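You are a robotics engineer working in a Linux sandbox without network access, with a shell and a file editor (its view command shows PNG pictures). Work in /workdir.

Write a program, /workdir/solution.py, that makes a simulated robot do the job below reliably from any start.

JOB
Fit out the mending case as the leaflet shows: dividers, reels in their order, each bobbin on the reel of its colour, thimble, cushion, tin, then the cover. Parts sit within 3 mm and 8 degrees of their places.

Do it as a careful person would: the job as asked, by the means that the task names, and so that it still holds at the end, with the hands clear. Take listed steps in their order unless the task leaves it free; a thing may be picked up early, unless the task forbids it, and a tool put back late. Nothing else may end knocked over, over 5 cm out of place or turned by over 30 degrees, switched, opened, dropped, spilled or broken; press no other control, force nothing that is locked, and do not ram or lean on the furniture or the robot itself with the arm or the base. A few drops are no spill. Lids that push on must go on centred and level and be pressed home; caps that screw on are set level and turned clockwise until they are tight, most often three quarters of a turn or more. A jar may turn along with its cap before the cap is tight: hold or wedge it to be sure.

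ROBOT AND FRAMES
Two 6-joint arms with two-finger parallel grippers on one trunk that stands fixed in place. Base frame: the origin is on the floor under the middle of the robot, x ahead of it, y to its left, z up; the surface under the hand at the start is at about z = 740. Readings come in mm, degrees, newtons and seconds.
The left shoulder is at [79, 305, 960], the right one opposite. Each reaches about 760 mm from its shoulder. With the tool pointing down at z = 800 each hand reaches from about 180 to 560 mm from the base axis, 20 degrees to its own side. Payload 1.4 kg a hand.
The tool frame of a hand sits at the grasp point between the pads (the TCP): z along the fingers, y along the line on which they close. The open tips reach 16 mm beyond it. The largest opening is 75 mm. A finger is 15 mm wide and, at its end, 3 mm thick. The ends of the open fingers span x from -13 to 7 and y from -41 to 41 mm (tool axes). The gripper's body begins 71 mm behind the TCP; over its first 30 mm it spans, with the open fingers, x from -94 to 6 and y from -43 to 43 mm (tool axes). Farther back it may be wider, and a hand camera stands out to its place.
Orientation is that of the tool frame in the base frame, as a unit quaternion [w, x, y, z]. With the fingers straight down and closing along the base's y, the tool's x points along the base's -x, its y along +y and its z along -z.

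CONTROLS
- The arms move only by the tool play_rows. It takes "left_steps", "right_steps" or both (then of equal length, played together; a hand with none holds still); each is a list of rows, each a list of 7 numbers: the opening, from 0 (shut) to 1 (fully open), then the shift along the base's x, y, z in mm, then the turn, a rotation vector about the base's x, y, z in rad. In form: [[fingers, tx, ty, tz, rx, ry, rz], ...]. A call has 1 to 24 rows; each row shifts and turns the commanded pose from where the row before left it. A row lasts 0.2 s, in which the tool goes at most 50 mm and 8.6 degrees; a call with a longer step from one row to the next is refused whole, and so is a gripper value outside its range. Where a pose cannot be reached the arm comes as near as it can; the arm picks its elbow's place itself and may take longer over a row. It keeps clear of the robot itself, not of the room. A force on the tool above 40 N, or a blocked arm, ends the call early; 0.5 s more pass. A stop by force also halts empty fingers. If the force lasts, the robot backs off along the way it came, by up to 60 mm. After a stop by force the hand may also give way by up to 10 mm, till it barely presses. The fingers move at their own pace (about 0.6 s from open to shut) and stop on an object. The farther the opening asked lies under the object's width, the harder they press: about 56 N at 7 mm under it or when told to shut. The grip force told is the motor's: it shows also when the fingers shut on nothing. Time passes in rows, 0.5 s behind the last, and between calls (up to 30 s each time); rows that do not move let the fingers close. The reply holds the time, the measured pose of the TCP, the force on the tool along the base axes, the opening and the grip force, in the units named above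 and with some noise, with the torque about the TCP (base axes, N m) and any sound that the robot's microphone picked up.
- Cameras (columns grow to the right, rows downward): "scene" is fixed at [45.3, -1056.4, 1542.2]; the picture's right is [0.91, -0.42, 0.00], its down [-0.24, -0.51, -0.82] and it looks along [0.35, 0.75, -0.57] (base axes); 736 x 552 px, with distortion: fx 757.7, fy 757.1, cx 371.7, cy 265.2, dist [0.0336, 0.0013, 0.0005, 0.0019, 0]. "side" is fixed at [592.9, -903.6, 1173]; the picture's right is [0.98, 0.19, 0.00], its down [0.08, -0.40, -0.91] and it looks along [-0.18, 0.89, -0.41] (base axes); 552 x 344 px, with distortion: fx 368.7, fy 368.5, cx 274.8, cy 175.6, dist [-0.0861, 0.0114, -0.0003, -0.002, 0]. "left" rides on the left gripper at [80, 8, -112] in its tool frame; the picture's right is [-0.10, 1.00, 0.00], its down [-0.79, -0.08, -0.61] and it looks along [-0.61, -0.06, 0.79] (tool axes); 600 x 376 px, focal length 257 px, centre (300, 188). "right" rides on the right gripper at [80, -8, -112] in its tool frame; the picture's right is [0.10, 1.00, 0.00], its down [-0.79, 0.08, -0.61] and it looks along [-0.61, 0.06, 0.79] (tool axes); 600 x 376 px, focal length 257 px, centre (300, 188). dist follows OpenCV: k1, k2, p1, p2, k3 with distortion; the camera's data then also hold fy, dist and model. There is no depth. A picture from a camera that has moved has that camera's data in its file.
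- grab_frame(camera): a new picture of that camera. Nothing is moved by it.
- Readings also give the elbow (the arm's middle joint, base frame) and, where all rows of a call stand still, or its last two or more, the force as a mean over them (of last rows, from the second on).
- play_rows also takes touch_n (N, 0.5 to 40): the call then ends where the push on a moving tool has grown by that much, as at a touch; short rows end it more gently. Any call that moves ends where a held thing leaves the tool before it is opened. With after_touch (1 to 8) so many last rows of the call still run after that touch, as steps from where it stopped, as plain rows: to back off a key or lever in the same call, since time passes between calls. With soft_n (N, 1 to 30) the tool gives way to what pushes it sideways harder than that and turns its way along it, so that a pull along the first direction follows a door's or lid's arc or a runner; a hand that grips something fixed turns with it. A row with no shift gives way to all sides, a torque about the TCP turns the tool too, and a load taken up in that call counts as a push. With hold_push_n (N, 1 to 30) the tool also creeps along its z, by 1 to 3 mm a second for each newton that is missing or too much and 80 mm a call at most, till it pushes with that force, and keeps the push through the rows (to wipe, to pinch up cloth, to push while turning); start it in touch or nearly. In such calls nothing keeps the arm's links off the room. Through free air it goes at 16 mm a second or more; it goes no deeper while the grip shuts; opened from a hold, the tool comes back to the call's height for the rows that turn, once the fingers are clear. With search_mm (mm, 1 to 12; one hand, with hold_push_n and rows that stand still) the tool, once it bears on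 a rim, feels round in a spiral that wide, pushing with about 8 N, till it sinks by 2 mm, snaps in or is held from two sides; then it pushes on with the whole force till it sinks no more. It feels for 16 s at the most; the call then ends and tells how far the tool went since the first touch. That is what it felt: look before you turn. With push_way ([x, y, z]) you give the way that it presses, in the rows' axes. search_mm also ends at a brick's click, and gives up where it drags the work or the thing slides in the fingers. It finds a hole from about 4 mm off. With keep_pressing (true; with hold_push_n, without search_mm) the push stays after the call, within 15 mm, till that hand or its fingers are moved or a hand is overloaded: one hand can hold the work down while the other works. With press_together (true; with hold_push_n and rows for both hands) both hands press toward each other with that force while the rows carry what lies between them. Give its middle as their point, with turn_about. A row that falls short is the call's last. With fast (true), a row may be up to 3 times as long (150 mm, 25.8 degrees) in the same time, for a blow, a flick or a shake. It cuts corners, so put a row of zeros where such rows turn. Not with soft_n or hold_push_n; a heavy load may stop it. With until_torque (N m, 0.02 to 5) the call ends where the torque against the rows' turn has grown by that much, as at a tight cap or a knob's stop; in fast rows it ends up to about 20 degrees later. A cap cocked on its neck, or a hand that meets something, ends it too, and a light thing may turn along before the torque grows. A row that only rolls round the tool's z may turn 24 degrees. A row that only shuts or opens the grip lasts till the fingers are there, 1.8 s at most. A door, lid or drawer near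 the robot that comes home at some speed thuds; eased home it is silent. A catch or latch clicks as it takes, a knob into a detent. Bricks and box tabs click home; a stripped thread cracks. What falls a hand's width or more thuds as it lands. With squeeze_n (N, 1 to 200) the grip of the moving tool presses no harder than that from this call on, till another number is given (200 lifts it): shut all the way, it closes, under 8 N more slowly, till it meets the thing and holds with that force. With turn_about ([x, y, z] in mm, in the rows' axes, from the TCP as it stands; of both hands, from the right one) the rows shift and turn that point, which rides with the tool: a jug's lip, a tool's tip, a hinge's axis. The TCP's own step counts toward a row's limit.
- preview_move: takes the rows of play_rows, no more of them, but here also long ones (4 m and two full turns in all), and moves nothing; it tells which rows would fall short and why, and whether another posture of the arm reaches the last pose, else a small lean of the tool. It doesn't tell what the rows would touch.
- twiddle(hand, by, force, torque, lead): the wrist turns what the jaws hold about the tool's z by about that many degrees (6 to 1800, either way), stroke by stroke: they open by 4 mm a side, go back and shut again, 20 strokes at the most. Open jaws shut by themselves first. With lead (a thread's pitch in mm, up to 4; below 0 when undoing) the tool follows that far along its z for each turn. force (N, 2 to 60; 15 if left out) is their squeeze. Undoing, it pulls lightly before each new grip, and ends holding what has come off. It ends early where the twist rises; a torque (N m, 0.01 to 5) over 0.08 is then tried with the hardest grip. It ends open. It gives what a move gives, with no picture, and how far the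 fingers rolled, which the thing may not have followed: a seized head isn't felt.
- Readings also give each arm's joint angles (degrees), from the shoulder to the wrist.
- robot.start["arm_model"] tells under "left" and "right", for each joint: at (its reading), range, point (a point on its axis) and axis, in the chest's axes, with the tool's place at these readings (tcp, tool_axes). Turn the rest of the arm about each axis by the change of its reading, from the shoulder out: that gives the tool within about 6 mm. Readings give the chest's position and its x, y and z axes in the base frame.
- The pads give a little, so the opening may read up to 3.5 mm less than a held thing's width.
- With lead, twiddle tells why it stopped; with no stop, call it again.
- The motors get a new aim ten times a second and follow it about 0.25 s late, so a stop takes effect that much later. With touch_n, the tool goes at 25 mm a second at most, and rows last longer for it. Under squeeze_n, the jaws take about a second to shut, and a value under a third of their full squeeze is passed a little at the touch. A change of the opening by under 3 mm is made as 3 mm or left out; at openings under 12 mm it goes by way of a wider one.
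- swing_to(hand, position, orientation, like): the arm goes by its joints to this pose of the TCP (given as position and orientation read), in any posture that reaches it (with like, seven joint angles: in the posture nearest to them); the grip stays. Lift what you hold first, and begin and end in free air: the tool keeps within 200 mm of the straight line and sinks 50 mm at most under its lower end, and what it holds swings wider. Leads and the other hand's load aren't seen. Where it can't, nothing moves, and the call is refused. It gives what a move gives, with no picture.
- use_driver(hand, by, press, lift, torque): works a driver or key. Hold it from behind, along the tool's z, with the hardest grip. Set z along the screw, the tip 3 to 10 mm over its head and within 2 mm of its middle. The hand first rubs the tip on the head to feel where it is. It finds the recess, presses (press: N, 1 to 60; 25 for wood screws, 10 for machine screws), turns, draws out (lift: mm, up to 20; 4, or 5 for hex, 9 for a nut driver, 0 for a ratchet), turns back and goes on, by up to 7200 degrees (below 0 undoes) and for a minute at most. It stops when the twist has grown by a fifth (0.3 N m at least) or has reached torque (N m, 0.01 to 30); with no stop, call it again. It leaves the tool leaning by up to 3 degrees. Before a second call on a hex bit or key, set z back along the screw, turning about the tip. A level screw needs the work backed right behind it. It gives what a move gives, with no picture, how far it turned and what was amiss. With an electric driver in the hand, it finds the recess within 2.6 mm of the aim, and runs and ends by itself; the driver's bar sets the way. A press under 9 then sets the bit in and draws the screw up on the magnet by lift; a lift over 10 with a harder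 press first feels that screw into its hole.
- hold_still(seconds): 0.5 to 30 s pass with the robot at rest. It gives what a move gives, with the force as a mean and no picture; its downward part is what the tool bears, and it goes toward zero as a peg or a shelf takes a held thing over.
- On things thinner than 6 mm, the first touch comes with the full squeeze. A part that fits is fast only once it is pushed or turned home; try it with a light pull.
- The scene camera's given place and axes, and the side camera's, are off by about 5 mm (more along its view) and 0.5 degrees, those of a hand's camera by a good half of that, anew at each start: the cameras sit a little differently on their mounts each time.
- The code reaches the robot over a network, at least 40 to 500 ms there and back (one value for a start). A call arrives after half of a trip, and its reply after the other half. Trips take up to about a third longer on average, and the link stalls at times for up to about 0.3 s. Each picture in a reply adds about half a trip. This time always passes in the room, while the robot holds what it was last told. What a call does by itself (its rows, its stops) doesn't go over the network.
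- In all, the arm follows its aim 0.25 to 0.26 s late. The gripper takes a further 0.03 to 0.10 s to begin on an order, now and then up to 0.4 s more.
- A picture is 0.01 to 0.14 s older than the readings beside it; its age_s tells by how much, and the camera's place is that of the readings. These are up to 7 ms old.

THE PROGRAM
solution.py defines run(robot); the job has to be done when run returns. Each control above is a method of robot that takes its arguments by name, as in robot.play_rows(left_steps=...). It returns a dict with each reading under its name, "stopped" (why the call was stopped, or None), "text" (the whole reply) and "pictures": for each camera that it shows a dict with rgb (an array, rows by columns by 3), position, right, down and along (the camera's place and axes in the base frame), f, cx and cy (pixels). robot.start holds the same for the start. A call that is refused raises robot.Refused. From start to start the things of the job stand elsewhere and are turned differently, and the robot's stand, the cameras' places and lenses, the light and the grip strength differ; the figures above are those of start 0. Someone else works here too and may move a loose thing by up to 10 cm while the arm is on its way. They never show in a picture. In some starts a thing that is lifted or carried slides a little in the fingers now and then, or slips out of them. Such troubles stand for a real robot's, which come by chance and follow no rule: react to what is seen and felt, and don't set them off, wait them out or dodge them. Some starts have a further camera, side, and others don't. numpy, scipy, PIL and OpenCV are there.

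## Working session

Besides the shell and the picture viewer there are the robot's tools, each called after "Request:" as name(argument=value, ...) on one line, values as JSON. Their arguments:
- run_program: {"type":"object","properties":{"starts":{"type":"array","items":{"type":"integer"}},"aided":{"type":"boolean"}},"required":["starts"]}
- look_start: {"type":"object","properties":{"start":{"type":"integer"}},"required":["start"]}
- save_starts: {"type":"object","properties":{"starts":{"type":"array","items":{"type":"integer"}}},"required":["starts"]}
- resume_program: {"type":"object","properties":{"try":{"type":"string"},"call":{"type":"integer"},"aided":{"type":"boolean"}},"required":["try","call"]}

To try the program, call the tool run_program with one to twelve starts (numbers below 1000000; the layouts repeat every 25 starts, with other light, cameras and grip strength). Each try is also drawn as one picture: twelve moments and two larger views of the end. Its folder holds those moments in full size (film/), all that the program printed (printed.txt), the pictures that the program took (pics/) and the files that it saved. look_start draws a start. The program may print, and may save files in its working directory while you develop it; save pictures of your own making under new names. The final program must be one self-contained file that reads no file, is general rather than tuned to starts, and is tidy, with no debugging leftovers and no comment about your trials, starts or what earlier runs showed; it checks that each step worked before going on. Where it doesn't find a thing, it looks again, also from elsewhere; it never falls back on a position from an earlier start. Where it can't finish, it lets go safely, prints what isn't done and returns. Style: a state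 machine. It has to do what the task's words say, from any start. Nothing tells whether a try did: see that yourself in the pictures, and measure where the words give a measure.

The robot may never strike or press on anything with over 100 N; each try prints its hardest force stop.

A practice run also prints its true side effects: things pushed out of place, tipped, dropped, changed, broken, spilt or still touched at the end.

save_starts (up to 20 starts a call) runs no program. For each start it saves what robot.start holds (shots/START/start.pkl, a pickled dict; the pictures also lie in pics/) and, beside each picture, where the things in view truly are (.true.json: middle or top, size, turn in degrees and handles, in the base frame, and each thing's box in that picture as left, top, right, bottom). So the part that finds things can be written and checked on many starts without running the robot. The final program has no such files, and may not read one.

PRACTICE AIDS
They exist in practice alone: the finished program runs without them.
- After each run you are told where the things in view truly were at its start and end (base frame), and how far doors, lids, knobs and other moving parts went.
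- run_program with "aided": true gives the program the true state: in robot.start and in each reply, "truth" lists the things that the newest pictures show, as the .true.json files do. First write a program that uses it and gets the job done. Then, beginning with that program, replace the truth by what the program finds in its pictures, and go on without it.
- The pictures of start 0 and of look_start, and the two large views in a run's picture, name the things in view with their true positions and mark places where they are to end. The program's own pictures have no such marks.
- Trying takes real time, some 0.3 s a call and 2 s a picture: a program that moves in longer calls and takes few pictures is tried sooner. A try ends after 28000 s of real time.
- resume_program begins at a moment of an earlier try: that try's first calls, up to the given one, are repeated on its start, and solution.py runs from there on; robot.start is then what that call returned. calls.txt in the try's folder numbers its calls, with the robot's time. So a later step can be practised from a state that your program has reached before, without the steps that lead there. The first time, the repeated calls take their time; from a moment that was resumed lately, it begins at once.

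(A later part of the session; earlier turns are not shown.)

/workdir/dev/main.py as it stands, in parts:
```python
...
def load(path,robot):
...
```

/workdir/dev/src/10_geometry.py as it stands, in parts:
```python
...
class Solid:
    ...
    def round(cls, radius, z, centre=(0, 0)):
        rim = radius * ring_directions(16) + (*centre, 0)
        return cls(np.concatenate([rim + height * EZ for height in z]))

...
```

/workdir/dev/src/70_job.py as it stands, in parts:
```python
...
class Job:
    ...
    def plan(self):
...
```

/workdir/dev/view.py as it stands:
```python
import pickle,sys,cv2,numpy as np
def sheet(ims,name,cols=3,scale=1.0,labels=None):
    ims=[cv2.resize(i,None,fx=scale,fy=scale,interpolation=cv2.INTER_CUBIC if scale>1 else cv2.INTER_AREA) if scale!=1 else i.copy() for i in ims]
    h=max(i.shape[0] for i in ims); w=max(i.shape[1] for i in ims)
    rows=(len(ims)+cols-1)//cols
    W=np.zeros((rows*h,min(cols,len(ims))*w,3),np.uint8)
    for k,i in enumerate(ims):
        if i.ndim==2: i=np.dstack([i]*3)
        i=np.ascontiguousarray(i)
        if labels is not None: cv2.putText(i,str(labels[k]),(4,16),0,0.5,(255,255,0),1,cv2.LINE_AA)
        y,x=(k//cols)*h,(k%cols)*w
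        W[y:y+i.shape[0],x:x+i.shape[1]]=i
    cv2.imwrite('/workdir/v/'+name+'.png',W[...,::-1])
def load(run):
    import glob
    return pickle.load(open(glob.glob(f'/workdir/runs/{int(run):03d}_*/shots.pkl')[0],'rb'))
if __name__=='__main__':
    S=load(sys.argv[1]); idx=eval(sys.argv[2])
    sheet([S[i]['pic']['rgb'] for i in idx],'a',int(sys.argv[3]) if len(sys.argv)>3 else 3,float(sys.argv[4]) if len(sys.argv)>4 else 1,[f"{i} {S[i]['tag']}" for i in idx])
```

```bash
cd /workdir/dev; cat src/60_bench.py; cat main.py; ls -la ../runs/038_start51/ ../runs/038_start51/ck ../runs/038_start66/ ../runs/038_start66/ck; nproc; free -g
```

```text
# ---------------------------------------------------------------- the bench, and plans on it

ROBOT = [Solid.box((-200, 168), (-435, 435), (785, 852)),
         *(Solid.round(55, (850, 1000), (60, y)) for y in (-300, 300))]
TABLE_TOP = Solid.box((150, 1100), (-800, 800), (TABLE - 100, TABLE))
UNSEEN_THINGS = Solid.box((150, 1100), (-800, 800), (TABLE - 100, TABLE + 90))
UNSEEN_LEAFLET = Solid.box((0, 400), (-700, 700), (0, 400)).at(pose((575, 0, TABLE), turn(EY, 30)))

# A part's way from its pose with a grip to a target: a seat in the case's frame, or a free spot.
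Move = collections.namedtuple("Move", "cost arm part source grip target seating")
# The case's way over the table, with the hand on one of its walls.
Pull = collections.namedtuple("Pull", "cost arm grip path")


def cheapest(plans):
    plans = [plan for plan in plans if plan and np.isfinite(plan.cost)]
    return min(plans, key=lambda plan: plan.cost, default=None)


def strain(arm, points):
    """How far the points lie outside of where the arm works with its fingers nearly upright."""
    reach = arm.reach_to(points)
    return np.maximum(reach - 525, 0) + 3 * np.maximum(260 - reach, 0)


def gaps(frames, half_size, points):
    """How far each of the points lies outside a rectangle at each of the frames."""
    local = (points[:, :2] - frames[..., None, :2, 3]) @ frames[..., :2, :2]
    return norm(np.maximum(np.abs(local) - half_size, 0), axis=-1)


def outline(thing):
    """Points that are spread over a thing's footprint."""
    corners = np.concatenate([solid.corners for solid in thing.shape()])[:, :2]
    flat = Solid([(*corner, z) for corner in corners for z in (0, 1)])
    return flat.surface(14)[:, :2]


class Bench:
    """What is known of the things, and the plans that follow from it."""

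    def __init__(self, arms):
        self.arms, self.parts = arms, parts_by_the_leaflet()
        self.dividers = [part for part in self.parts if isinstance(part, Divider)]
        self.case, self.rack = Case("case", self.dividers), Rack("rack", self.dividers)
        self.leaflet, self.cover = Leaflet("leaflet"), self.parts[-1]
        self.things = [self.case, self.leaflet, self.rack, *self.parts]
        self.area = None

    def left_to_do(self):
        return [part for part in self.parts if part.holder is not self.case]

    def missing(self):
        """The things whose place isn't known, those first that are easiest to tell apart."""
        things = [thing for thing in self.things if thing.local is None]
        return sorted(things, key=lambda thing: (
            thing is self.cover, -thing.width if isinstance(thing, RoundPart) else -np.inf))

    def on_table(self):
        return [thing for thing in self.things if thing.holder is None]

    def mark_area(self):
        """All that lies between the things is table."""
        self.area = ConvexHull(np.concatenate([outline(thing) for thing in self.on_table()]))

    def within_area(self, frames, half_size):
        corners = np.array(list(itertools.product(*around_middle(*half_size), [0], [1])))
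        points = (frames @ corners.T)[:, :2]
        return (self.area.equations[:, :2] @ points + self.area.equations[:, 2:] < 0).all((1, 2))

    def shapes(self, *but):
        return [solid for thing in self.things if thing not in but for solid in thing.shape()]

    def screens(self, thing):
        """The solids that may hide the thing from a camera."""
        held = [part for part in self.dividers if part.holder is thing]
        foot = thing.pose[2, 3] if thing.holder is self.case else TABLE
        return [solid for solid in self.shapes(thing, self.cover, *held)
                if solid.corners[:, 2].max() > foot + 2]

    def obstacles(self, arm):
        unseen = [UNSEEN_THINGS] if self.missing() else []
        if self.leaflet.pose is None:
            unseen.append(UNSEEN_LEAFLET)
        return [*ROBOT, TABLE_TOP, *unseen, *self.shapes(arm.load)]

    def effort(self, arm, tools, rise, opening, solids):
        """What it costs the arm to come down to each of these poses; infinite where it can't.

        At full stretch it may stop a little short.
        """
        short = shifted(tools, 4 * arm.inward(tools))
        slack = np.minimum(*map(arm.kinematics.slack, (short, shifted(short, rise * EZ))))
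        cost, able = np.full(slack.shape, np.inf), slack > 1
        if able.any():
            room = clearance(tools[able], hand_points(opening), ROBOT + solids, 9.0)
            roll = arm.kinematics.inverse(tools[able])[0][:, 5]
            tight = 5 * (9 - room) + np.maximum(20 - slack[able], 0) ** 2 / 8
            cost[able] = np.where(room > 1.2, tight + 0.1 * np.abs(roll), np.inf)
        return cost

    def plan_move(self, part, source, spot=None, case=None):
        """The best move of a part to a free spot, or else to its seat in a case at that pose."""
        seating, case = spot is None, self.case.pose if case is None else case
        target = part.seat if seating else spot
        there = self.shapes(part)
        if seating:
            there = [solid for thing in self.things if self.case in (thing, thing.holder)
                     for solid in placed(thing.shape(), case @ inv(self.case.pose))]
        moves = []
        for arm in self.arms:
            if arm.load is part:
                grips, take = inv(part.local)[None], np.zeros((1, 1))
            elif arm.load or part.holder in self.arms:
                continue
            else:
                grips = part.grips[(part.too_steep(part.grips) < 20) | (not seating)]
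                take = self.effort(arm, source @ part.turns[:, None] @ grips, HOVER, part.opening,
                                   self.shapes(part) + placed(part.solids, source))
                grips, take = grips[np.isfinite(take).any(0)], take[:, np.isfinite(take).any(0)]
            if len(grips):
                places = (case if seating else np.eye(4)) @ target @ part.turns[:, None] @ grips
                rise = part.approach if seating else HOVER
                leave = self.effort(arm, places, rise, part.release, there)
                total = (take.min(0) + leave.min(0) + part.awkwardness(grips)
                         + 20 * seating * part.too_steep(grips))
                k = np.argmin(total)
                moves.append(Move(total[k], arm, part, source @ part.turns[np.argmin(take[:, k])],
                                  grips[k], target @ part.turns[np.argmin(leave[:, k])], seating))
        return cheapest(moves)

    def plan_stopover(self, part, case_path):
        """A move to a free spot off the case's path; its cost includes the way on to the seat."""
        yaws = [0] if isinstance(part, RoundPart) else range(0, 180, 15)
        x, y, yaw = np.transpose([*itertools.product(range(240, 760, 20), range(-560, 561, 20),
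                                                     yaws)])
        spots = pose(np.c_[x, y, np.full(len(x), TABLE)], turn(EZ, yaw))
        spots = spots[self.within_area(spots, part.half_size)]
        footprint = np.c_[outline(self.case), np.full(len(outline(self.case)), TABLE)]
        taken = [*((outline(thing), 0) for thing in self.on_table() if thing is not part),
                 *((apply(frame @ inv(self.case.pose), footprint), 10) for frame in case_path[1:]),
                 *((lane, 42) for lane in self.lanes(but=part))]
        room = np.min([gaps(spots, part.half_size, points).min(1) - margin
                       for points, margin in taken], 0)
        spots, room = spots[room > 18], room[room > 18]
        places, source = spots[:, :3, 3], part.pose[:3, 3]
        seat = (case_path[-1] @ part.seat)[:3, 3]
        cost = (np.min([strain(arm, places) + strain(arm, seat) for arm in self.arms], 0)
                + np.min([strain(arm, places) + strain(arm, source) for arm in self.arms], 0)
                + 0.25 * norm(places - source, axis=1) + 1.5 * np.maximum(50 - room, 0))
        moves = []
        for _ in range(min(30, len(spots))):
            k = np.argmin(cost)
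            move = self.plan_move(part, part.pose, spots[k])
            onward = move and self.plan_move(part, spots[k], case=case_path[-1])
            if onward:
                moves.append(move._replace(cost=move.cost + onward.cost + 40))
                if not part.too_steep(onward.grip):
                    break
            elif move and norm(places[k] - source) > 50:
                moves.append(move._replace(cost=1000 + cost[k]))
            cost += 60 * (norm(places - places[k], axis=1) < 45)
            cost[k] = np.inf
        return cheapest(moves)

    def plan_next(self, part):
        """The part's move to its seat, unless it gets there better by way of a stopover."""
        move = self.plan_move(part, part.pose)
        if move and not part.too_steep(move.grip):
            return move
        return cheapest([move, self.plan_stopover(part, self.case.pose[None])])

    def in_the_way(self, paths, things):
        """For each path of the case, whether it comes too near each of the things."""
        ways = []
        for thing in things:
            gap = gaps(paths, self.case.half_size, outline(thing)).min(-1)
            ways.append(gap.min(-1) < np.minimum(20, gap[..., 0] - 2))
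        return np.reshape(ways, (len(things), *paths.shape[:-3]))

    def loose_parts(self):
        return [thing for thing in self.on_table() if isinstance(thing, RoundPart)]

    def lane(self, part):
        """The points over which a hand comes in low if it has to reach far out for the part."""
        place = part.pose[:3, 3]
        arm = min(self.arms, key=lambda arm: arm.reach_to(place))
        far = part.holder is None and arm.reach_to(place) > 625
        return place + np.outer(range(60, 181, 20) if far else [], arm.inward(part.pose))

    def lanes(self, but=None):
        return [lane for lane in map(self.lane, set(self.left_to_do()) - {but}) if len(lane)]

    def blockers(self, part):
        """The loose parts in the part's lane, the worst first."""
        room = {other: gaps(other.pose, other.half_size, self.lane(part)).min(initial=np.inf)
                for other in self.loose_parts() if other is not part}
        return sorted((other for other in room if room[other] < 60), key=room.get)

    def plan_station(self):
        """Where the case is best fitted out: within easy reach, and with little to be moved."""
        start = levelled(self.case.pose)
        x, y, yaw = np.array([(*start[:2, 3], 0), *itertools.product(
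            range(340, 541, 20), range(-140, 161, 20), range(-60, 61, 15))]).T
        stations = pose(np.c_[x, y, np.full(len(x), TABLE)], turn(EZ, yaw + yaw_of(start)))
        paths = np.array([[start, *straight(start, station, 8)] for station in stations])
        loose = self.loose_parts()
        fixed = [thing for thing in self.on_table() if thing not in (self.case, *loose)]
        cost = (120 + 0.3 * norm(stations[:, :3, 3] - start[:3, 3], axis=1) + 1.5 * np.abs(yaw)
                + 45 * self.in_the_way(paths, loose).sum(0))
        cost[self.in_the_way(paths, fixed).any(0) | ~self.within_area(stations, (105, 50))] = np.inf
        cost[0] = 0
        for lane in self.lanes():
            cost += 400 * (gaps(stations, self.case.half_size, lane).min(1) < 35)
        for part in self.left_to_do():
            seats = (stations @ part.seat)[:, :3, 3]
            strains = [strain(arm, seats) for arm in self.arms]
            nearer = np.argmin([arm.reach_to(part.pose[:3, 3]) for arm in self.arms])
            cost += np.minimum(strains[nearer], strains[1 - nearer] + 45)
            cost[np.min(strains, 0) > 70] = np.inf
        dividers = [part for part in self.left_to_do() if isinstance(part, Divider)]
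        for k in np.argsort(cost)[:np.isfinite(cost).sum()]:
            trials = stations[k] @ pose(np.zeros((1, 3)) if k == 0 else 12 * ring_directions(4))
            if all(self.plan_move(part, part.pose, case=trial)
                   for part in dividers[::-1] for trial in trials):
                if k == 0:
                    return None
                count = int(norm(difference(start, stations[k]) * (2, 2, 2, 1, 1, 1)) / 12) + 1
                return np.array([start, *straight(start, stations[k], count)])
        raise Setback("there is no place for the case within reach")

    def plan_pull(self, path):
        """The grip on a wall that takes the case farthest along the path with the least twist."""
        case, pulls = self.case, []
        contents = [part for part in self.parts if part.holder is case]
        way = unit(apply(inv(path[0]), path[-1, :3, 3]))
        lever = np.abs(np.cross(case.grips[:, :3, 3], way)[:, 2])
        for arm in self.arms:
            if arm.load:
                continue
            first = self.effort(arm, path[0] @ case.grips, HOVER, case.opening, self.shapes())
            for k in np.flatnonzero(np.isfinite(first)):
                along = self.effort(arm, path @ case.grips[k], 0, case.opening,
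                                    self.shapes(case, *contents))
                count = np.argmax(np.r_[np.isinf(along), True])
                if count > min(2, len(path) - 1):
                    cost = (first[k] + along[:count].max() + 0.4 * lever[k]
                            + 0.3 * abs(tilt_of(case.grips[k]) - 14)
                            + (count < len(path)) * (40 + 8 * (len(path) - count)))
                    pulls.append(Pull(cost, arm, case.grips[k], path[:count]))
        if not pulls:
            raise Setback("no hand can take hold of the case")
        return cheapest(pulls)
"""dev wrapper: records, logs, checkpoints"""
import lib,os,time,json,builtins
from lib import *
from rec import Recorder
LOG=[None,None]
def log(*a): LOG[0] and print(LOG[1].n,*a,file=LOG[0],flush=True)
def wrap_(cls,name,after):
    f=getattr(cls,name)
    def g(self,*a,**k):
        r=f(self,*a,**k); after(self,r,*a,**k); return r
    setattr(cls,name,g)
def afit(self,r,picture,guess,others,reaches,*a):
    if JOB[0] and JOB[0].state!=State.SEARCH: log('   fit',self.name,len(reaches),f'{r.support:.2f} {r.count:.0f}',to_twist(inv(guess)@r.pose).round(1))
JOB=[None]
wrap_(Thing,'fit',afit)
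wrap_(Job,'sight',lambda s,r,aim:log('  sight',round(r,1),to_twist(inv(s.case.pose@aim)@s.move.part.pose).round(1),'F',s.move.arm.sensed('ft_force'),'w',s.move.arm.width))
wrap_(Job,'lower',lambda s,r,aim:log('  lower',r,to_twist(inv(s.case.pose@s.move.target)@s.move.part.pose).round(1),'F',s.move.arm.sensed('ft_force')))
wrap_(Job,'take_hold',lambda s,r,arm,t,g:log('  hold',t.name,difference(t.pose@g,arm.pose).round(1),'F',arm.sensed('ft_force'),'w',arm.width))
wrap_(Thing,'put',lambda s,r,f,h=None:log('   found',s.name,f[:3,3].round(1),round(yaw_of(f),1)) if f is not None and JOB[0] and JOB[0].state==State.SEARCH else None)
def say(*a):
    log('PRINT',*a)
    if not str(a[0]).startswith('in place'): builtins.print(LOG[1] and LOG[1].n,*a)
lib.print=say
def save(job,name):
    r=job.link.robot; rd=job.link.readings; job.link.robot=None; job.link.readings={k:v for k,v in rd.items() if k!='pictures'}
    pickle.dump(job,open(name,'wb')); job.link.robot=r; job.link.readings=rd
def load(path,robot):
    job=pickle.load(open(path,'rb')); job.link.robot=robot
    fresh=Bench(job.arms)
    for k,v in dict(plans=collections.Counter(),attempts=collections.Counter(),doubts=collections.Counter(),unchecked=False,grip_spoilt=False).items(): job.__dict__.setdefault(k,v)
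    job.last_seen={k:(v if v.shape==(4,4) else standing(*v)) for k,v in job.last_seen.items()}
    job.bench.dividers=job.bench.case.dividers=job.bench.parts[:4]
    for a in job.arms:
        if not hasattr(a,'aim'): a.aim=a.reading
    for old,new in zip(job.bench.things,fresh.things):
        for k,v in new.__dict__.items():
            if k not in('holder','local','dividers') and not(k in DYNAMIC and k in old.__dict__): old.__dict__[k]=v
    return job
DYNAMIC=('gripped','lying')
def drive(job,state,until=None,cks=True):
    JOB[0]=job
    while state is not State.DONE:
        job.state=state; m=job.move
        extra=''
        if state==State.PICK: extra=f'{m.part.name} {m.arm.side} tilt {tilt_of(m.grip):.0f} cost {m.cost:.0f} from {m.source[:2,3].round()} yaw {yaw_of(m.source):.0f} to {m.target[:2,3].round()} yaw {yaw_of(m.target):.0f} seat {m.seating}'
        if state==State.PULL_CASE: p=job.pull; extra=f'{p.arm.side} {p.grip[:3,3].round()} tilt {tilt_of(p.grip):.0f} {p.path[0][:2,3].round()} by {difference(p.path[0],p.path[-1]).round()}'
        log('STATE',state.name,extra,f't={job.link.readings["time"]:.0f} cpu={time.process_time():.0f}')
        if cks: os.makedirs('ck',exist_ok=True); save(job,f'ck/{LOG[1].n}_{state.name}.pk')
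        if until and until(job,state): return
        state=job.step(state)
def run(robot):
    cfg=json.load(open('/workdir/dev/cfg.json')); ck=cfg.get('ck')
    LOG[0]=open('log.txt','w'); LOG[1]=robot=Recorder(robot,int(os.path.basename(ck).split('_')[0]) if ck else 0)
    until=eval('lambda job,state:'+cfg.get('until','False'))
    try:
        if cfg.get('exp'):
            import exps; job=load(ck,robot); JOB[0]=job; getattr(exps,cfg['exp'])(job,log)
        elif ck: job=load(ck,robot); drive(job,job.state,until)
        else: drive(Job(robot),State.CALIBRATE,until)
    except Exception as e:
        import traceback; log(traceback.format_exc()); builtins.print('CRASH',repr(e))
../runs/038_start51/:
total 14584
drwxr-xr-x   5 agent agent     4096 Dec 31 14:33 .
drwxr-xr-x 110 agent agent     4096 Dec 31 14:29 ..
-rw-r--r--   1 agent agent 13279205 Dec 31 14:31 calls.pkl
-rw-r--r--   1 agent agent     2133 Jan  1  1970 calls.txt
drwxr-xr-x   2 agent agent     4096 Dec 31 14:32 ck
drwxr-xr-x   2 agent agent     4096 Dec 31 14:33 film
-rw-r--r--   1 agent agent  1620624 Jan  1  1970 film.png
-rw-r--r--   1 agent agent     2169 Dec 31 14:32 log.txt
drwxr-xr-x   2 agent agent     4096 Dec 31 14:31 pics
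-rw-r--r--   1 agent agent        0 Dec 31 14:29 printed.txt
-rw-r--r--   1 agent agent       66 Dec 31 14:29 solution.py

../runs/038_start51/ck:
total 800
drwxr-xr-x 2 agent agent   4096 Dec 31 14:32 .
drwxr-xr-x 5 agent agent   4096 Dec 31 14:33 ..
-rw-r--r-- 1 agent agent 254799 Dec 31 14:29 0_CALIBRATE.pk
-rw-r--r-- 1 agent agent 297560 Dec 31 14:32 103_PLAN.pk
-rw-r--r-- 1 agent agent 253081 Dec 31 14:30 48_SEARCH.pk

../runs/038_start66/:
total 14780
drwxr-xr-x   5 agent agent     4096 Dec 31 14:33 .
drwxr-xr-x 110 agent agent     4096 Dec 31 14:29 ..
-rw-r--r--   1 agent agent 13483406 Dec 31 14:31 calls.pkl
-rw-r--r--   1 agent agent     2161 Jan  1  1970 calls.txt
drwxr-xr-x   2 agent agent     4096 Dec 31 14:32 ck
drwxr-xr-x   2 agent agent     4096 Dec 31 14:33 film
-rw-r--r--   1 agent agent  1610347 Jan  1  1970 film.png
-rw-r--r--   1 agent agent     2145 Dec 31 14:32 log.txt
drwxr-xr-x   2 agent agent     4096 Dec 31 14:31 pics
-rw-r--r--   1 agent agent        0 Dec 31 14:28 printed.txt
-rw-r--r--   1 agent agent       66 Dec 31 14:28 solution.py

../runs/038_start66/ck:
total 800
drwxr-xr-x 2 agent agent   4096 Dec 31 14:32 .
drwxr-xr-x 5 agent agent   4096 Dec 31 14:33 ..
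-rw-r--r-- 1 agent agent 254807 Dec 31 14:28 0_CALIBRATE.pk
-rw-r--r-- 1 agent agent 298155 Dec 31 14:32 103_PLAN.pk
-rw-r--r-- 1 agent agent 253080 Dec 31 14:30 48_SEARCH.pk
2
               total        used        free      shared  buff/cache   available
Mem:               3           0           3           0           0           3
Swap:              0           0           0
```

```bash
cd /workdir/dev; cat src/47_things.py
```

```text
# ---------------------------------------------------------------- finding and following things

NEAR, WIDE = (6, 3, 2), (16, 10, 6, 3, 2)
PINCH, HOVER = np.array([1.0, 0.0, 12.0]), 25.0
SLIDES_IN_HAND = np.array([(0, 0, 0), (0, 0, -5), (0, 0, -8), (4, 0, 0), (-4, 0, 0)])


def pinches(places, tilts, lowest):
    """Tool poses that pinch at the places (x, y, z, yaw), with the tips no lower than that."""
    x, y, z, yaw, tilt = np.array([(*place, tilt) for place in places for tilt in tilts]).T
    z = np.maximum(z, lowest + 4 * np.cos(np.radians(tilt)) + 5 * np.abs(np.sin(np.radians(tilt))))
    grips = pointing_down(np.c_[x, y, z], yaw, tilt) @ pose(-PINCH)
    return grips[clearance(grips, BODY_POINTS, [Solid.box(*around_middle(500, 500), (-99, 0))]) > 3]


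class Thing:
    """Something on the table or in a holder: the rack, the case or a hand.

    Its pose is None for as long as its place isn't known. A hand that looks from low down is far
    out, where its own height is less sure; that may call for another spread.
    """

    model, solids, spread_from_low_down = None, (), None
    spread, least_support, least_count = (0.3, 0.3, 3, 6, 6, 1), 0.6, 30

    def __init__(self, name):
        self.name, self.holder, self.local = name, None, None

    @property
    def pose(self):
        if self.holder is None:
            return self.local
        return None if self.holder.pose is None else self.holder.pose @ self.local

    def put(self, frame, holder=None):
        self.holder, self.local = holder, frame if holder is None else inv(holder.pose) @ frame

    def shape(self):
        return [] if self.pose is None else placed(self.solids, self.pose)

    def fit(self, picture, guess, others, reaches, spread=None, pivot=np.eye(4)):
        return Fit(picture, self.model, guess, spread or self.spread, reaches, others, pivot)

    def sound(self, fit, picture, others):
        """Whether the fit is good enough to be believed."""
        return fit.support > self.least_support and fit.count > self.least_count

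    def follow(self, picture, others):
        """Measure it anew where it was, if it is still there."""
        guesses, spread = [self.pose if self.holder else levelled(self.pose)], self.spread
        if self.spread_from_low_down and unit(picture.eye - self.pose[:3, 3])[2] < 0.67:
            guesses, spread = [*guesses, self.pose], self.spread_from_low_down
        for reaches in (NEAR, WIDE):
            fit = max((self.fit(picture, guess, others, reaches, spread) for guess in guesses),
                      key=lambda fit: fit.support)
            plain = fit.support > 0.8 and fit.count > self.least_count
            if plain or self.sound(fit, picture, others):
                self.put(fit.pose, self.holder)
                return fit
        return None

    def find(self, pictures, others):
        """Look for it all over the pictures."""
        fits = []
        for guess in self.guesses(pictures, others):
            corners = apply(guess, np.concatenate([solid.corners for solid in self.solids]))
            views = sorted(pictures, key=lambda picture: norm(picture.eye - guess[:3, 3])
                           / (picture.pick(picture.open_view(others), corners).mean() + 0.01) ** 2)
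            for picture in views[:3]:
                fit = self.fit(picture, guess, others, WIDE)
                if self.sound(fit, picture, others):
                    fits.append(fit)
        if fits:
            self.put(max(fits, key=lambda fit: fit.count * fit.support ** 4).pose)
        return bool(fits)


class Holder(Thing):
    """A thing in which dividers stand; they count among its edges."""

    bare = None

    def __init__(self, name, dividers):
        super().__init__(name)
        self.dividers = dividers

    @property
    def model(self):
        model = self.bare
        for part in self.dividers:
            model = model.joined(part.model, part.local) if part.holder is self else model
        return model


class Case(Holder):
    bare = CASE
    solids = [Solid.box(*around_middle(131, 75), (0, FLOOR)),
              *(Solid.box((-126, 126), (side * 64, side * 70), (0, RIM)) for side in (-1, 1)),
              *(Solid.box((side * 120, side * 126), (-70, 70), (0, RIM)) for side in (-1, 1)),
              *(Solid.round(3, (0, SPINDLE_TOP), (x, 33)) for x in SPINDLES),
              Solid.round(11, (0, 20), (-90, -33)), Solid.round(6.5, (0, 34), (-90, -33)),
              Solid.round(24.7, (0, 15), (-30, -33)), Solid.round(21.2, (0, 15), (30, -33))]
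    spread, least_support, least_count = (1, 1, 3, 6, 6, 3), 0.5, 50
    half_size, width, opening, release, squeeze = (131, 75), 6.0, 24.0, 20.0, 200
    grips = pinches([*itertools.product(SPINDLES, (-67, 67), [0], (0, 180)),
                     *itertools.product((-123, 123), (-33, 33), [0], (-90, 90))],
                    (-15, 0, 15, 30, 45), 18)

    def guesses(self, pictures, others):
        return either_way(find_rectangles(top_view(pictures, wood_map, 16, others), 133, 78))

    def fit_roughly(self, picture, guess=None):
        """Its fit in a picture whose pose may be some degrees off, or None."""
        guess = self.pose if guess is None else guess
        fit = self.fit(picture, guess, (), (20, 12, 8, 4, 2), (3, 3, 4, 15, 15, 10))
        return fit if self.sound(fit, picture, ()) and fit.support > 0.68 else None


class Rack(Holder):
    bare, solids = RACK, [Solid.box((-101, 101), (-141, 21), (0, RACK_PLATE + 6))]
    least_support, least_count = 0.55, 50

    def __init__(self, name, dividers):
        super().__init__(name, dividers)
        for k, part in enumerate(dividers):
            part.holder, part.local = self, pose((0, -k * RACK_PITCH, RACK_PLATE))

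    def guesses(self, pictures, others):
        middles = find_rectangles(top_view(pictures, wood_map, 8, others), 102, 82)
        return [middle @ pose(60 * EY) for middle in either_way(middles)]


class Leaflet(Thing):
    solids = [Solid([(x, y, z) for x, z in ((-3, 0), (149, 268), (230, 0)) for y in (-218, 218)])]

    def find(self, pictures, others):
        view = top_view(pictures, paper_map, 0, others) * (GRID[..., 0] > 500)
        strips = find_rectangles(view, 9, 213, 1, np.arange(-15, 15.1, 1.5), open_behind=True)
        if strips:
            self.put(strips[0] @ pose(-9 * EX))
        return bool(strips)


class Part(Thing):
    """A thing that goes into the case.

    seat is its place there, and entry how far over that it begins to engage. turns are the ways
    round that it may be taken; contacts are the points that must line up; offsets (x, y, yaw) are
    tried one after the other when it catches; nudge and press are how far it is pushed beyond its
    entry and its seat.
    """

    turns = standing(0, 0, np.array([0, 180]), 0)
    squeeze, nudge, press, steepest_seating, least_support_in_hand = 200, 8.0, 1.5, 31, 0.4
    offsets = ((0, 0, 0), (0, 0, 0), (-1.5, 0, 0), (1.5, 0, 0), (0, 1.5, 0), (0, -1.5, 0))
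    tries_per_grip = 3

    def __init__(self, name, seat, entry):
        super().__init__(name)
        self.seat, self.entry = seat, entry

    @property
    def opening(self):
        return self.width + 20

    @property
    def release(self):
        """The opening that lets go of it, which the compartments limit."""
        return min(self.width + 10, 47)

    @property
    def approach(self):
        """The height over its seat at which it is brought."""
        return self.entry + HOVER

    def too_steep(self, grips):
        """By how much the grips are tilted more than is good for seating it."""
        return np.maximum(tilt_of(grips) - self.steepest_seating, 0)

    @staticmethod
    def awkwardness(grips):
        """A slight tilt is best; nearly level fingers are the last resort."""
        return 0.5 * np.abs(tilt_of(grips) - 14) + 8 * np.maximum(tilt_of(grips) - 76, 0)

    def way_in(self):
        """Its poses in its seat's frame, from just over its entry until it is pressed home."""
        heights = (self.entry + 5, *np.arange(self.entry - self.nudge, 3, -13), -self.press)
        return pose(np.outer(heights, EZ))

    def follow_in_hand(self, picture, others):
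        """Measure how it lies between the pads, where it can slide and swivel."""
        grip = inv(self.local)
        pivot = pose(apply(grip, PINCH), turn(EZ, bearing(grip[:3, 1]) - 90))
        guesses = self.pose @ pose(SLIDES_IN_HAND @ pivot[:3, :3].T)
        fit, *slid = (self.fit(picture, guess, others, (8, 4, 2), self.spread_in_hand, pivot)
                      for guess in guesses)
        slid = max(slid, key=lambda other: other.support)
        fit = slid if slid.support > max(0.6, fit.support + 0.25) else fit
        if fit.support > self.least_support_in_hand:
            self.put(fit.pose, self.holder)

    def sits(self, picture, others):
        """Whether the picture shows it in its seat."""
        fit = self.fit(picture, self.pose, others, NEAR, self.spread_in_seat)
        off = inv(self.pose) @ fit.pose
        return (self.sound(fit, picture, others) and lean_of(off) < 5
                and norm(apply(off, self.contacts) - self.contacts, axis=1).max() < 2.8)


class Divider(Part):
    """It runs along its x, away from the camera, and may swivel in the pads when it catches."""

    width, least_count, tries_per_grip = 4.0, 12, 1
    spread, spread_in_hand = (0.3, 0.3, 3, 5, 5, 2), (0.3, 0.7, 1, 2, 2, 2.5)
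    spread_in_seat = (0.1, 3, 0.1, 0.5, 0.3, 3)
    offsets = ((0, 0, 0), (0, 0, 0), (-1.5, 0, 0), (1.5, 0, 0))

    def __init__(self, name, model, half_length, held_at, seat):
        super().__init__(name, seat, RIM - FLOOR)
        self.model, self.half_size = model, (half_length, 8)
        self.solids = [Solid.box(*around_middle(half_length, 2), (0, DIVIDER_HEIGHT))]
        self.contacts = np.outer((-half_length, half_length), EX)
        self.grips = pinches([(held_at[0], 0, 0, 0)], range(-15, 31, 5), held_at[1])

    def way_in(self):
        """The far end goes in first, is slid against the wall, and stays lower so as not to jam."""
        x, far, near = np.transpose([(-2.2, 29, 38), (-2.2, 18, 27), (1, 18, 27), (0.8, 12, 15),
                                     (0, -6.5, -4)])
        pitch = np.degrees((near - far) / (2 * self.half_size[0]))
        return pose(np.outer(x, EX) + np.outer((far + near) / 2, EZ), turn(EY, pitch))

    def guesses(self, pictures, others):
        view = top_view(pictures, wood_map, DIVIDER_HEIGHT / 2, others)
        return find_rectangles(view, self.half_size[0], 6, yaws=range(-90, 90, 3))

    def sits(self, picture, others):
        """An end that stands proud shows only from the side."""
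        return abs(apply(inv(self.pose), picture.eye)[1]) > 60 and super().sits(picture, others)


class Cover(Part):
    solids = [Solid.box(*around_middle(130, 74.5), (0, COVER_HEIGHT)),
              Solid.round(13, (COVER_HEIGHT, KNOB_TOP))]
    spread, least_support, least_count = (0.3, 0.3, 3, 8, 8, 2), 0.57, 20
    least_support_in_hand = 0.55
    half_size, width, approach = (130, 74.5), 26.0, SPINDLE_TOP - FLOOR + 18
    nudge, press, steepest_seating = 15.0, 8.0, 26
    spread_in_hand, spread_in_seat = (0.4, 0.5, 3, 2, 0.4, 1), (1, 1, 0.5, 1, 1, 2)
    contacts = np.array(list(itertools.product((-128, 128), (-72, 72), [0])))
    grips = np.concatenate([
        pinches([(0, 0, z, yaw) for yaw in range(0, 180, 10)], tilts, 0) @ pose(deeper * EZ)
        for z, tilts, deeper in ((77, (*range(10, 71, 5), 73, 76), 4), (80, [79], 1))])
    offsets = ((0, 0, 0), (0, 0, 1), (0, 0, -1), (0, 0, 0), (2.5, 0, 0), (-2.5, 0, 0),
               (0, 0, 0), (0, 2.5, 0), (0, -2.5, 0), (0, 0, 0), (0, 0, 2), (0, 0, -2))

    @property
    def model(self):
        return COVER if self.holder else COVER_BY_ITS_KNOB

    def contrast(self, pictures, frames, others):
        """How much greener the pictures are inside its outline than outside, for each frame."""
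        contrast = np.zeros(len(frames))
        for picture in pictures:
            tint = np.where(picture.open_view(others), picture.tint(1.5), np.nan)
            for k, frame in enumerate(frames):
                edges = COVER.edges_seen_from(apply(inv(frame), picture.eye))
                inner, outer = (picture.pick(tint, apply(frame, edges[:, 0] + way * edges[:, 2]))
                                for way in (7, -7))
                contrast[k] += np.nansum((inner - outer) * (np.abs(inner - outer) < 0.11))
        return contrast

    def guesses(self, pictures, others):
        knobs = top_view(pictures, knob_map, KNOB_TOP - 8, others)
        for cell in peaks(knobs - 0.01, 4, 30):
            frames = standing(*GRID[cell][:2], np.arange(0, 180, 2))
            contrast = self.contrast(pictures, frames, others)
            if contrast.max() > 1.2 * len(pictures) ** 0.6:
                yield frames[np.argmax(contrast)]

    def fit(self, picture, guess, others, reaches, *leeway):
        return super().fit(picture.tinted(), guess, others, (reaches[0] + 6, 10, 7, 5, 5), *leeway)


class RoundPart(Part):
    """A part that stands on a round foot; looks are the colours of its top and up its side."""

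    spread, least_support, least_count = (0.2, 0.2, 0.01, 6, 6, 0.7), 0.5, 8
    spread_in_hand, spread_in_seat = (0.3, 1, 0.01, 2, 1, 1.5), (1.5, 1.5, 0.01, 1.5, 1.5, 1.5)
    spread_from_low_down, squeeze = (0.2, 0.2, 0.01, 3, 3, 3), 25
    turns = standing(0, 0, np.arange(0, 360, 15), 0)
    contacts = np.zeros((1, 3))

    def __init__(self, name, kind, top_colour, side_colours, place):
        super().__init__(name, pose(place), kind.entry)
        self.model, radius, height = kind.model, kind.radius, kind.height
        self.half_size, self.width = (radius, radius), 2 * radius
        self.solids = [Solid.round(radius + 0.3, (0, height))]
        self.grips = pinches([(0, 0, kind.held_at, 0)], (*range(5, 51, 5), 53, 54.5, 57), 2.5)
        self.looks = [(top_colour, True, 0.55 * radius, (height,), range(0, 360, 60)),
                      (top_colour, False, radius + 5, (height,), range(100, 261, 40)),
                      (top_colour, False, radius + 6, (0,), range(-80, 81, 40)),
                      *((colour, True, 0.95 * radius, heights, (-35, 0, 35))
                        for colour, heights in side_colours)]

    def likeness(self, picture, places, others):
        """How well its colours are met at each of the places, and how well these are seen."""
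        toward = unit((picture.eye - places) * (1, 1, 0))
        open_view = picture.open_view(others)
        slant = norm((picture.eye - places)[:, :2], axis=1) / (picture.eye[2] - places[:, 2])
        score, seen = 1.0, np.clip(slant / 0.1 - 1.5, 0, 1) * (slant < 2.4)
        for colour, wanted, radius, heights, angles in self.looks:
            points = np.array([places + radius * toward @ turn(EZ, angle) + z * EZ
                               for z in heights for angle in angles])
            shown = picture.pick(open_view, points)
            met = shown & (picture.pick(picture.colours[colour], points) == wanted)
            score, seen = score * met.sum(0) / np.maximum(shown.sum(0), 1), seen * shown.mean(0)
        return score, seen

    def guesses(self, pictures, others):
        total = np.zeros((2, *GRID.shape[:2]))
        for picture in pictures:
            near = norm(GRID - picture.eye, axis=2) < 480
            near[near] = picture.pick(picture.open_view(others), GRID[near])
            score, seen = self.likeness(picture, GRID[near], others)
            total[:, near] += score * seen, seen
        return [pose(GRID[cell]) for cell in peaks(total[0] / (total[1] + 0.4) - 0.2, 2, 20)]

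    def sound(self, fit, picture, others):
        score, seen = self.likeness(picture, fit.pose[None, :3, 3], others)
        return super().sound(fit, picture, others) and (score[0] > 0.3 or seen[0] < 0.2)


class Thimble(RoundPart):
    """It is smooth and swivels in the pads when it catches."""

    squeeze, tries_per_grip = 200, 1


class Cushion(RoundPart):
    """It is wide enough to show how far it has swivelled in the pads."""

    spread_in_hand = (0.3, 4, 0.01, 2, 1, 1.5)


def parts_by_the_leaflet():
    """The parts in the order in which they go in, each with its place in the case."""
    kind = collections.namedtuple("Kind", "model radius height held_at entry")
    reel = kind(REEL, 14.3, 38, 22, 54)
    threads = [*zip(("red", "blue", "green", "black"), SPINDLES)]
    return [
        Divider("long divider", LONG_DIVIDER, 119.7, (0, 9), pose(FLOOR * EZ)),
        *(Divider(f"short divider {k}", SHORT_DIVIDER, 63.7, (-27, 11), standing(x, 0, 90, FLOOR))
          for k, x in enumerate((-60, 0, 60), 1)),
        *(RoundPart(f"{colour} reel", reel, "white", [(colour, (8, 16, 24))], (x, 33, FLOOR))
          for colour, x in threads),
        *(RoundPart(f"{colour} bobbin",
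                    kind(BLACK_BOBBIN if colour == "black" else BOBBIN, 10.3, 12, 6, 16),
                    colour, [(colour, (5,))], (x, 33, FLOOR + 38)) for colour, x in threads),
        Thimble("thimble", kind(THIMBLE, 9, 23, 12, 14), "shiny", [("steel", (4, 10))],
                (-90, -33, 20)),
        Cushion("cushion", kind(CUSHION, 20.5, 36, 17, 7), "pink", [("wood", (5, 11))],
                (-30, -33, FLOOR)),
        RoundPart("tin", kind(TIN, 17, 46, 28, 7), "shiny", [("yellow", (3, 6, 31.5))],
                  (30, -33, FLOOR)),
        Cover("cover", pose(FLOOR * EZ), RIM - FLOOR)]
```

```bash
cd /workdir/dev; cat lib.py | head -40; cat rec.py; cat > t90.py <<'E'
import sys,time,resource,tracemalloc
import main,lib
from lib import *
def rss(): return resource.getrusage(resource.RUSAGE_SELF).ru_maxrss/1024
print('import',rss())
for ck in sys.argv[1:]:
    job=main.load(ck,None); print('loaded',rss())
    tracemalloc.start()
    t=time.time(); s=job.plan(); print(ck,s,round(time.time()-t,1),'rss',rss(),'peak',tracemalloc.get_traced_memory()[1]/1e6)
    tracemalloc.stop()
E
timeout 300 python t90.py ../runs/038_start51/ck/103_PLAN.pk ../runs/038_start66/ck/103_PLAN.pk; dmesg 2>/dev/null | tail -5; cat /sys/fs/cgroup/memory.events /sys/fs/cgroup/memory.max /sys/fs/cgroup/memory.peak 2>/dev/null
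```

```text
import glob as _g,os as _o
for _f in sorted(_g.glob('/workdir/dev/src/*.py')): exec(compile(open(_f).read(),_f,'exec'))
import pickle
from view import sheet,load
np.set_printoptions(precision=2,suppress=True,linewidth=200)
def campose(p):
    R=np.array([p['right'],p['down'],p['along']]).T
    return pose(p['position'],Rotation.from_matrix(R).as_matrix())
def overlay(pic,items,scale=2,box=None,gain=110):
    """items: (model,frame,colour[,others])"""
    if box is None: box=(0,0,*pic.size)
    x0,y0,x1,y1=[int(v) for v in box]; x0=max(x0,0); y0=max(y0,0)
    img=cv2.resize(np.clip(pic.rgb[y0:y1,x0:x1]*gain,0,255).astype(np.uint8),None,fx=scale,fy=scale,interpolation=cv2.INTER_CUBIC)
    for model,frame,col,*o in items:
        if isinstance(model,np.ndarray): P=apply(frame,model)
        else:
            e=model.edges_seen_from(apply(inv(frame),pic.eye)); P=apply(frame,e[:,0]); P=P[pic.shows(P,*o)]
        for u in (pic.project(P)-[x0,y0]+.5)*scale-.5:
            if np.abs(u).max()<1e4: cv2.circle(img,(int(u[0]*16),int(u[1]*16)),14,col,-1,cv2.LINE_AA,4)
    return img
def around(pic,point,r=45):
    u=pic.project(np.array(point,float)); u=np.clip(u,r,pic.size-r); return (*(u-r),*(u+r))
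def param_fit(builder,G,keys,obs,reaches=(4,3,2,2,1.5),faint=.05,prior=.02):
    """obs: list of [pictures, pose, spread]; edges index must be stable under parameter changes"""
    G=dict(G); G0=dict(G)
    for reach in reaches:
        m=builder(G); data=[]
        for o in obs:
            o.append(o[1]) if len(o)==3 else None
            o[1]=Fit(o[0][0],m,o[1],o[2],(reach,)).pose
            d=[]
            for p in o[0]:
                eye=apply(inv(o[1]),p.eye); e=m.edges_seen_from(eye); e=e[p.shows(apply(o[1],e[:,0]))]
                if not len(e): continue
                u,n,s,_=find_edges(p,e,o[1],reach); k=s>faint/2
                dP=[]
                for key in keys:
                    g=dict(G); g[key]+=.01; m2=builder(g); m2.solids=[]; e2=m2.edges_seen_from(eye)
                    j=np.argmin(norm(e[:,None,0]-e2[None,:,0],axis=2)+norm(e[:,None,2]-e2[None,:,2],axis=2),1); x=(e2[j,0]-e[:,0])/.01; x[norm(x,axis=1)>5]=0; dP.append(x[k])
                d.append((p,e[k,0],u[k],n[k],np.minimum(1,s[k]/3/faint),np.array(dP)))
"""dev recorder / replayer"""
import pickle,os,glob,time,cv2,numpy as np
class Recorder:
    def __init__(s,robot,first=0):
        s._r=robot; s.start=robot.start; s.Refused=robot.Refused; s.n=first; s._f=open('calls.pkl','wb'); s._put('start',{},robot.start); s.truth=robot.start.get('truth')
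    def _put(s,name,kw,r):
        r=dict(r)
        if r.get('pictures'): r['pictures']={c:{**p,'rgb':cv2.imencode('.png',np.asarray(p['rgb']),[cv2.IMWRITE_PNG_COMPRESSION,1])[1]} for c,p in r['pictures'].items()}
        pickle.dump((s.n,name,kw,r),s._f); s._f.flush()
    def __getattr__(s,name):
        if name.startswith('_'): raise AttributeError(name)
        def f(**kw):
            s.n+=1
            try: r=getattr(s._r,name)(**kw)
            except s.Refused as e: s._put(name,kw,{'refused':str(e)}); raise
            s._put(name,kw,r)
            if r.get('truth'): s.truth=r['truth']
            return r
        return f
def rundir(run): return glob.glob(f'/workdir/runs/{int(run):03d}_*')[0] if str(run).isdigit() else '/workdir/runs/'+run
def calls(run):
    out=[]
    with open(rundir(run)+'/calls.pkl','rb') as f:
        while True:
            try: out.append(pickle.load(f))
            except (EOFError,pickle.UnpicklingError): return out
def decode(r):
    r=dict(r)
    if r.get('pictures'): r['pictures']={c:{**p,'rgb':cv2.imdecode(p['rgb'],1)} for c,p in r['pictures'].items()}
    return r
class End(BaseException): pass
class Replay:
    class Refused(Exception): pass
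    def __init__(s,run,stop=10**9,after=None):
        s.c=calls(run); s.i=0 if after is None else after-s.c[0][0]; s.start=decode(s.c[s.i][3]); s.n=s.c[s.i][0]; s.stop=stop; s.truth=s.start.get('truth')
    def __getattr__(s,name):
        if name.startswith('_'): raise AttributeError(name)
        def f(**kw):
            s.i+=1
            if s.i>=len(s.c) or s.c[s.i][0]>s.stop: raise End('end')
            s.n,nm,k,r=s.c[s.i]
            if nm!=name: raise End(f'diverged at {s.n}: wanted {name}, logged {nm}')
            if 'refused' in r: raise s.Refused(r['refused'])
            if r.get('truth'): s.truth=r['truth']
            return decode(r)
        return f
None import 101.53125
None loaded 101.53125
None ../runs/038_start51/ck/103_PLAN.pk State.PICK 5.5 rss 612.01171875 peak 530.802771
None loaded 612.01171875
None ../runs/038_start66/ck/103_PLAN.pk State.PULL_CASE 5.2 rss 630.6875 peak 549.878388
```

```bash
cd /workdir/dev; cat src/00_head.py src/10_geometry.py src/45_search.py
```

```text
"""Fit out the mending case as its leaflet shows."""
import collections
import copy
import enum
import functools
import itertools

import cv2
import numpy as np
from numpy.linalg import inv, norm
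from scipy.optimize import least_squares
from scipy.spatial import ConvexHull
from scipy.spatial.transform import Rotation
# ---------------------------------------------------------------- geometry

EX, EY, EZ = np.eye(3)
TABLE = 740.0


def turn(axis, degrees):
    """The rotation about a unit axis, or a stack of them."""
    angle, cross = np.radians(degrees)[..., None, None], np.cross(np.eye(3), axis)
    return np.eye(3) + np.sin(angle) * cross + (1 - np.cos(angle)) * cross @ cross


def pose(position=(0, 0, 0), rotation=np.eye(3)):
    """A 4 x 4 pose, or a stack of them."""
    shape = np.broadcast_shapes(np.shape(position)[:-1], rotation.shape[:-2])
    matrix = np.zeros((*shape, 4, 4))
    matrix[..., :3, :3], matrix[..., :3, 3], matrix[..., 3, 3] = rotation, position, 1
    return matrix


def standing(x, y, yaw=0.0, z=TABLE):
    return pose((x, y, z), turn(EZ, yaw))


def pointing_down(position, yaw, tilt=0.0):
    """A tool pose whose fingers point down, tilted toward the yaw; the camera lies behind."""
    return pose(position, turn(EZ, yaw) @ turn(EY, 180 - np.asarray(tilt)))


def shifted(frame, offset):
    return pose(frame[..., :3, 3] + offset, frame[..., :3, :3])


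def bearing(vectors):
    return np.degrees(np.arctan2(vectors[..., 1], vectors[..., 0]))


def yaw_of(frame):
    return bearing(frame[..., :3, 0])


def lean_of(frame):
    return np.degrees(np.arccos(np.clip(frame[2, 2], -1, 1)))


def tilt_of(tools):
    """How far the fingers are tilted away from the camera's side."""
    return np.degrees(np.arcsin(-tools[..., 2, 0]))


def levelled(frame):
    return standing(*frame[:2, 3], yaw_of(frame))


def wrap(degrees, period=360):
    return (degrees + period / 2) % period - period / 2


def apply(frame, points):
    return np.asarray(points, float) @ frame[:3, :3].T + frame[:3, 3]


def from_twist(twist):
    """The pose for a turn (rotation vector, degrees) and a shift (mm)."""
    return pose(twist[..., 3:], Rotation.from_rotvec(twist[..., :3], degrees=True).as_matrix())


def to_twist(frame):
    angles = Rotation.from_matrix(frame[..., :3, :3]).as_rotvec(degrees=True)
    return np.concatenate([angles, frame[..., :3, 3]], -1)


def difference(start, end):
    """The turn and the shift from one pose to another, in the base's axes."""
    rotation = end[..., :3, :3] @ np.swapaxes(start[..., :3, :3], -1, -2)
    return to_twist(pose(end[..., :3, 3] - start[..., :3, 3], rotation))


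def twists_into(frame):
    """The matrix that takes small turns and shifts into the frame's own axes."""
    back, lever = frame[:3, :3].T, np.radians(np.cross(np.eye(3), frame[:3, 3])).T
    return np.block([[back, np.zeros((3, 3))], [back @ lever, back]])


def straight(start, end, count):
    """Evenly spaced poses after the start, up to the end."""
    steps = from_twist(np.outer(np.arange(1, count + 1) / count, difference(start, end)))
    return pose(start[:3, 3] + steps[:, :3, 3], steps[:, :3, :3] @ start[:3, :3])


def unit(vectors):
    return vectors / np.maximum(norm(vectors, axis=-1, keepdims=True), 1e-9)


def ring_directions(count):
    angles = np.arange(count) * 2 * np.pi / count
    return np.stack([np.cos(angles), np.sin(angles), np.zeros(count)], 1)


class Solid:
    """A convex body, as its corners and the planes of its faces."""

    def __init__(self, corners, planes=None):
        self.corners = np.asarray(corners, float)
        if planes is None:
            planes = np.unique(ConvexHull(self.corners).equations.round(5), axis=0)
        self.planes = planes

    @classmethod
    def box(cls, x, y, z):
        return cls(list(itertools.product(x, y, z)))

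    @classmethod
    def round(cls, radius, z, centre=(0, 0)):
        rim = radius * ring_directions(16) + (*centre, 0)
        return cls(np.concatenate([rim + height * EZ for height in z]))

    def at(self, frame):
        return Solid(apply(frame, self.corners), self.planes @ inv(frame))

    def distance(self, points):
        return (self.planes[:, :3] @ points.T + self.planes[:, 3:]).max(0)

    def hides(self, points, eye, margin=0.0):
        """Which of the points it hides from the eye, when it is grown by the margin."""
        height = points @ self.planes[:, :3].T + self.planes[:, 3] - margin
        slope = unit(eye - points) @ self.planes[:, :3].T
        crossing = -height / np.where(np.abs(slope) < 1e-9, 1e-9, slope)
        enter = np.where(slope < 0, crossing, 0).max(1)
        leave = np.where(slope >= 0, crossing, np.inf).min(1)
        return np.minimum(leave, norm(eye - points, axis=1)) > np.maximum(enter, 0) + 0.3

    def surface(self, spacing):
        """Points spread over its faces."""
        points = []
        for a, b, c in self.corners[ConvexHull(self.corners).simplices]:
            count = int(max(norm(b - a), norm(c - a), norm(c - b)) / spacing) + 1
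            points += [a + ((b - a) * i + (c - a) * j) / count
                       for i in range(count + 1) for j in range(count + 1 - i)]
        points = np.concatenate([self.corners, points])
        _, first = np.unique(np.floor(points / spacing), axis=0, return_index=True)
        return points[np.union1d(first, np.arange(len(self.corners)))]


def placed(solids, frame):
    return [solid.at(frame) for solid in solids]


def clearance(frames, points, solids, enough=30.0):
    """For each of the frames, how near the points that it carries come to the solids."""
    frames = np.reshape(frames, (-1, 4, 4))
    least = np.full(len(frames), enough)
    cloud = np.einsum("nij,pj->npi", frames[:, :3, :3], points, optimize=True)
    cloud += frames[:, None, :3, 3]
    low, high = cloud.min(1) - enough, cloud.max(1) + enough
    for solid in solids:
        near = ((low < solid.corners.max(0)) & (high > solid.corners.min(0))).all(1)
        for k in np.flatnonzero(near):
            least[k] = min(least[k], solid.distance(cloud[k]).min())
    return least
# ---------------------------------------------------------------- searching the table

CELL = 3.0
GRID = np.stack(np.meshgrid(np.arange(130, 990, CELL), np.arange(-690, 690, CELL), [TABLE],
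                            indexing="ij"), -1)[:, :, 0]


def table_grey(picture):
    """The table's colour, from the middle of the table."""
    points = GRID[::3, ::3].reshape(-1, 3)
    points = points[(np.abs(points[:, :2] - (500, 0)) < (110, 450)).all(1)]
    pixels = picture.project(points[picture.shows(points)])
    colours = picture.sample(pixels[None, pixels[:, 1] < 140])[0]
    grey = np.ones(3)
    for tolerance in (0.3, 0.1, 0.04):
        scaled = colours / grey
        grey = np.median(colours[np.ptp(scaled, axis=1) < tolerance * scaled.mean(1)], 0)
    return grey


def wood_map(picture):
    warmth, _, brightness = shades(picture.smooth)
    return np.clip((warmth - 0.17) / 0.1, -1, 1) * (brightness > -1.8)


def paper_map(picture):
    warmth, _, brightness = shades(picture.smooth)
    return np.clip((brightness - 0.35) / 0.1, -1, 1) * (warmth < 0.3)


def knob_map(picture):
    """How far each greyish spot is greener than the greyish ring around it is on most sides."""
    warmth, greenness, brightness = shades(cv2.GaussianBlur(picture.rgb, (0, 0), 3))
    greyish = (np.abs(warmth) < 0.35) & (np.abs(greenness) < 0.2) & (brightness > -1)
    tint = np.where(greyish, picture.tint(3), 1)
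    rings = [np.roll(tint, np.round(radius * way[:2]).astype(int), (0, 1))
             for radius in (19, 26) for way in ring_directions(6)]
    return np.clip(tint - np.sort(rings, 0)[-4], -0.03, 0.07) * greyish


def top_view(pictures, image_of, height=0.0, others=()):
    """The mean of the pictures' images seen from above, at a height over the table."""
    total = np.zeros((*GRID.shape[:2], 2), np.float32)
    for picture in pictures:
        shown = picture.open_view(others)
        image = np.dstack([image_of(picture) * shown, shown]).astype(np.float32)
        pixels = picture.project(GRID + height * EZ).clip(-9, 9999).astype(np.float32)
        nearness = (300 / norm(GRID - picture.eye, axis=2, keepdims=True)) ** 2
        total += cv2.remap(image, pixels[..., 0], pixels[..., 1], cv2.INTER_LINEAR) * nearness
    return total[..., 0] / (total[..., 1] + 0.3)


def peaks(score, count, apart):
    """The grid cells with the highest scores that lie that far apart."""
    score, cells = score.copy(), []
    for _ in range(count):
        cell = np.unravel_index(np.argmax(score), score.shape)
        if score[cell] > 0:
            cells.append(cell)
            score[norm(GRID - GRID[cell], axis=2) < apart] = 0
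    return cells


def find_rectangles(view, half_x, half_y, count=3, yaws=range(-90, 90, 6), open_behind=False):
    """The poses at which a top view is high within a rectangle and low around it."""
    steps = int((np.hypot(half_x, half_y) + 30) / CELL)
    offsets = CELL * np.stack(np.mgrid[-steps:steps + 1, -steps:steps + 1], -1)
    scores = []
    for yaw in yaws:
        local = offsets @ turn(EZ, yaw)[:2, :2]
        outside = (np.abs(local) - (half_x, half_y)).max(2)
        inner, border = outside < 0, (outside > 6) & (outside < 28)
        if open_behind:
            border &= local[..., 0] < half_x
        kernel = inner / inner.sum() - 0.8 * border / border.sum()
        scores.append(cv2.filter2D(view, -1, kernel, borderType=cv2.BORDER_CONSTANT))
    scores = np.array(scores)
    return [standing(*GRID[cell][:2], yaws[np.argmax(scores[:, cell[0], cell[1]])])
            for cell in peaks(scores.max(0), count, 45)]


def either_way(frames):
    return [frame @ standing(0, 0, yaw, 0) for frame in frames for yaw in (0, 180)]
```

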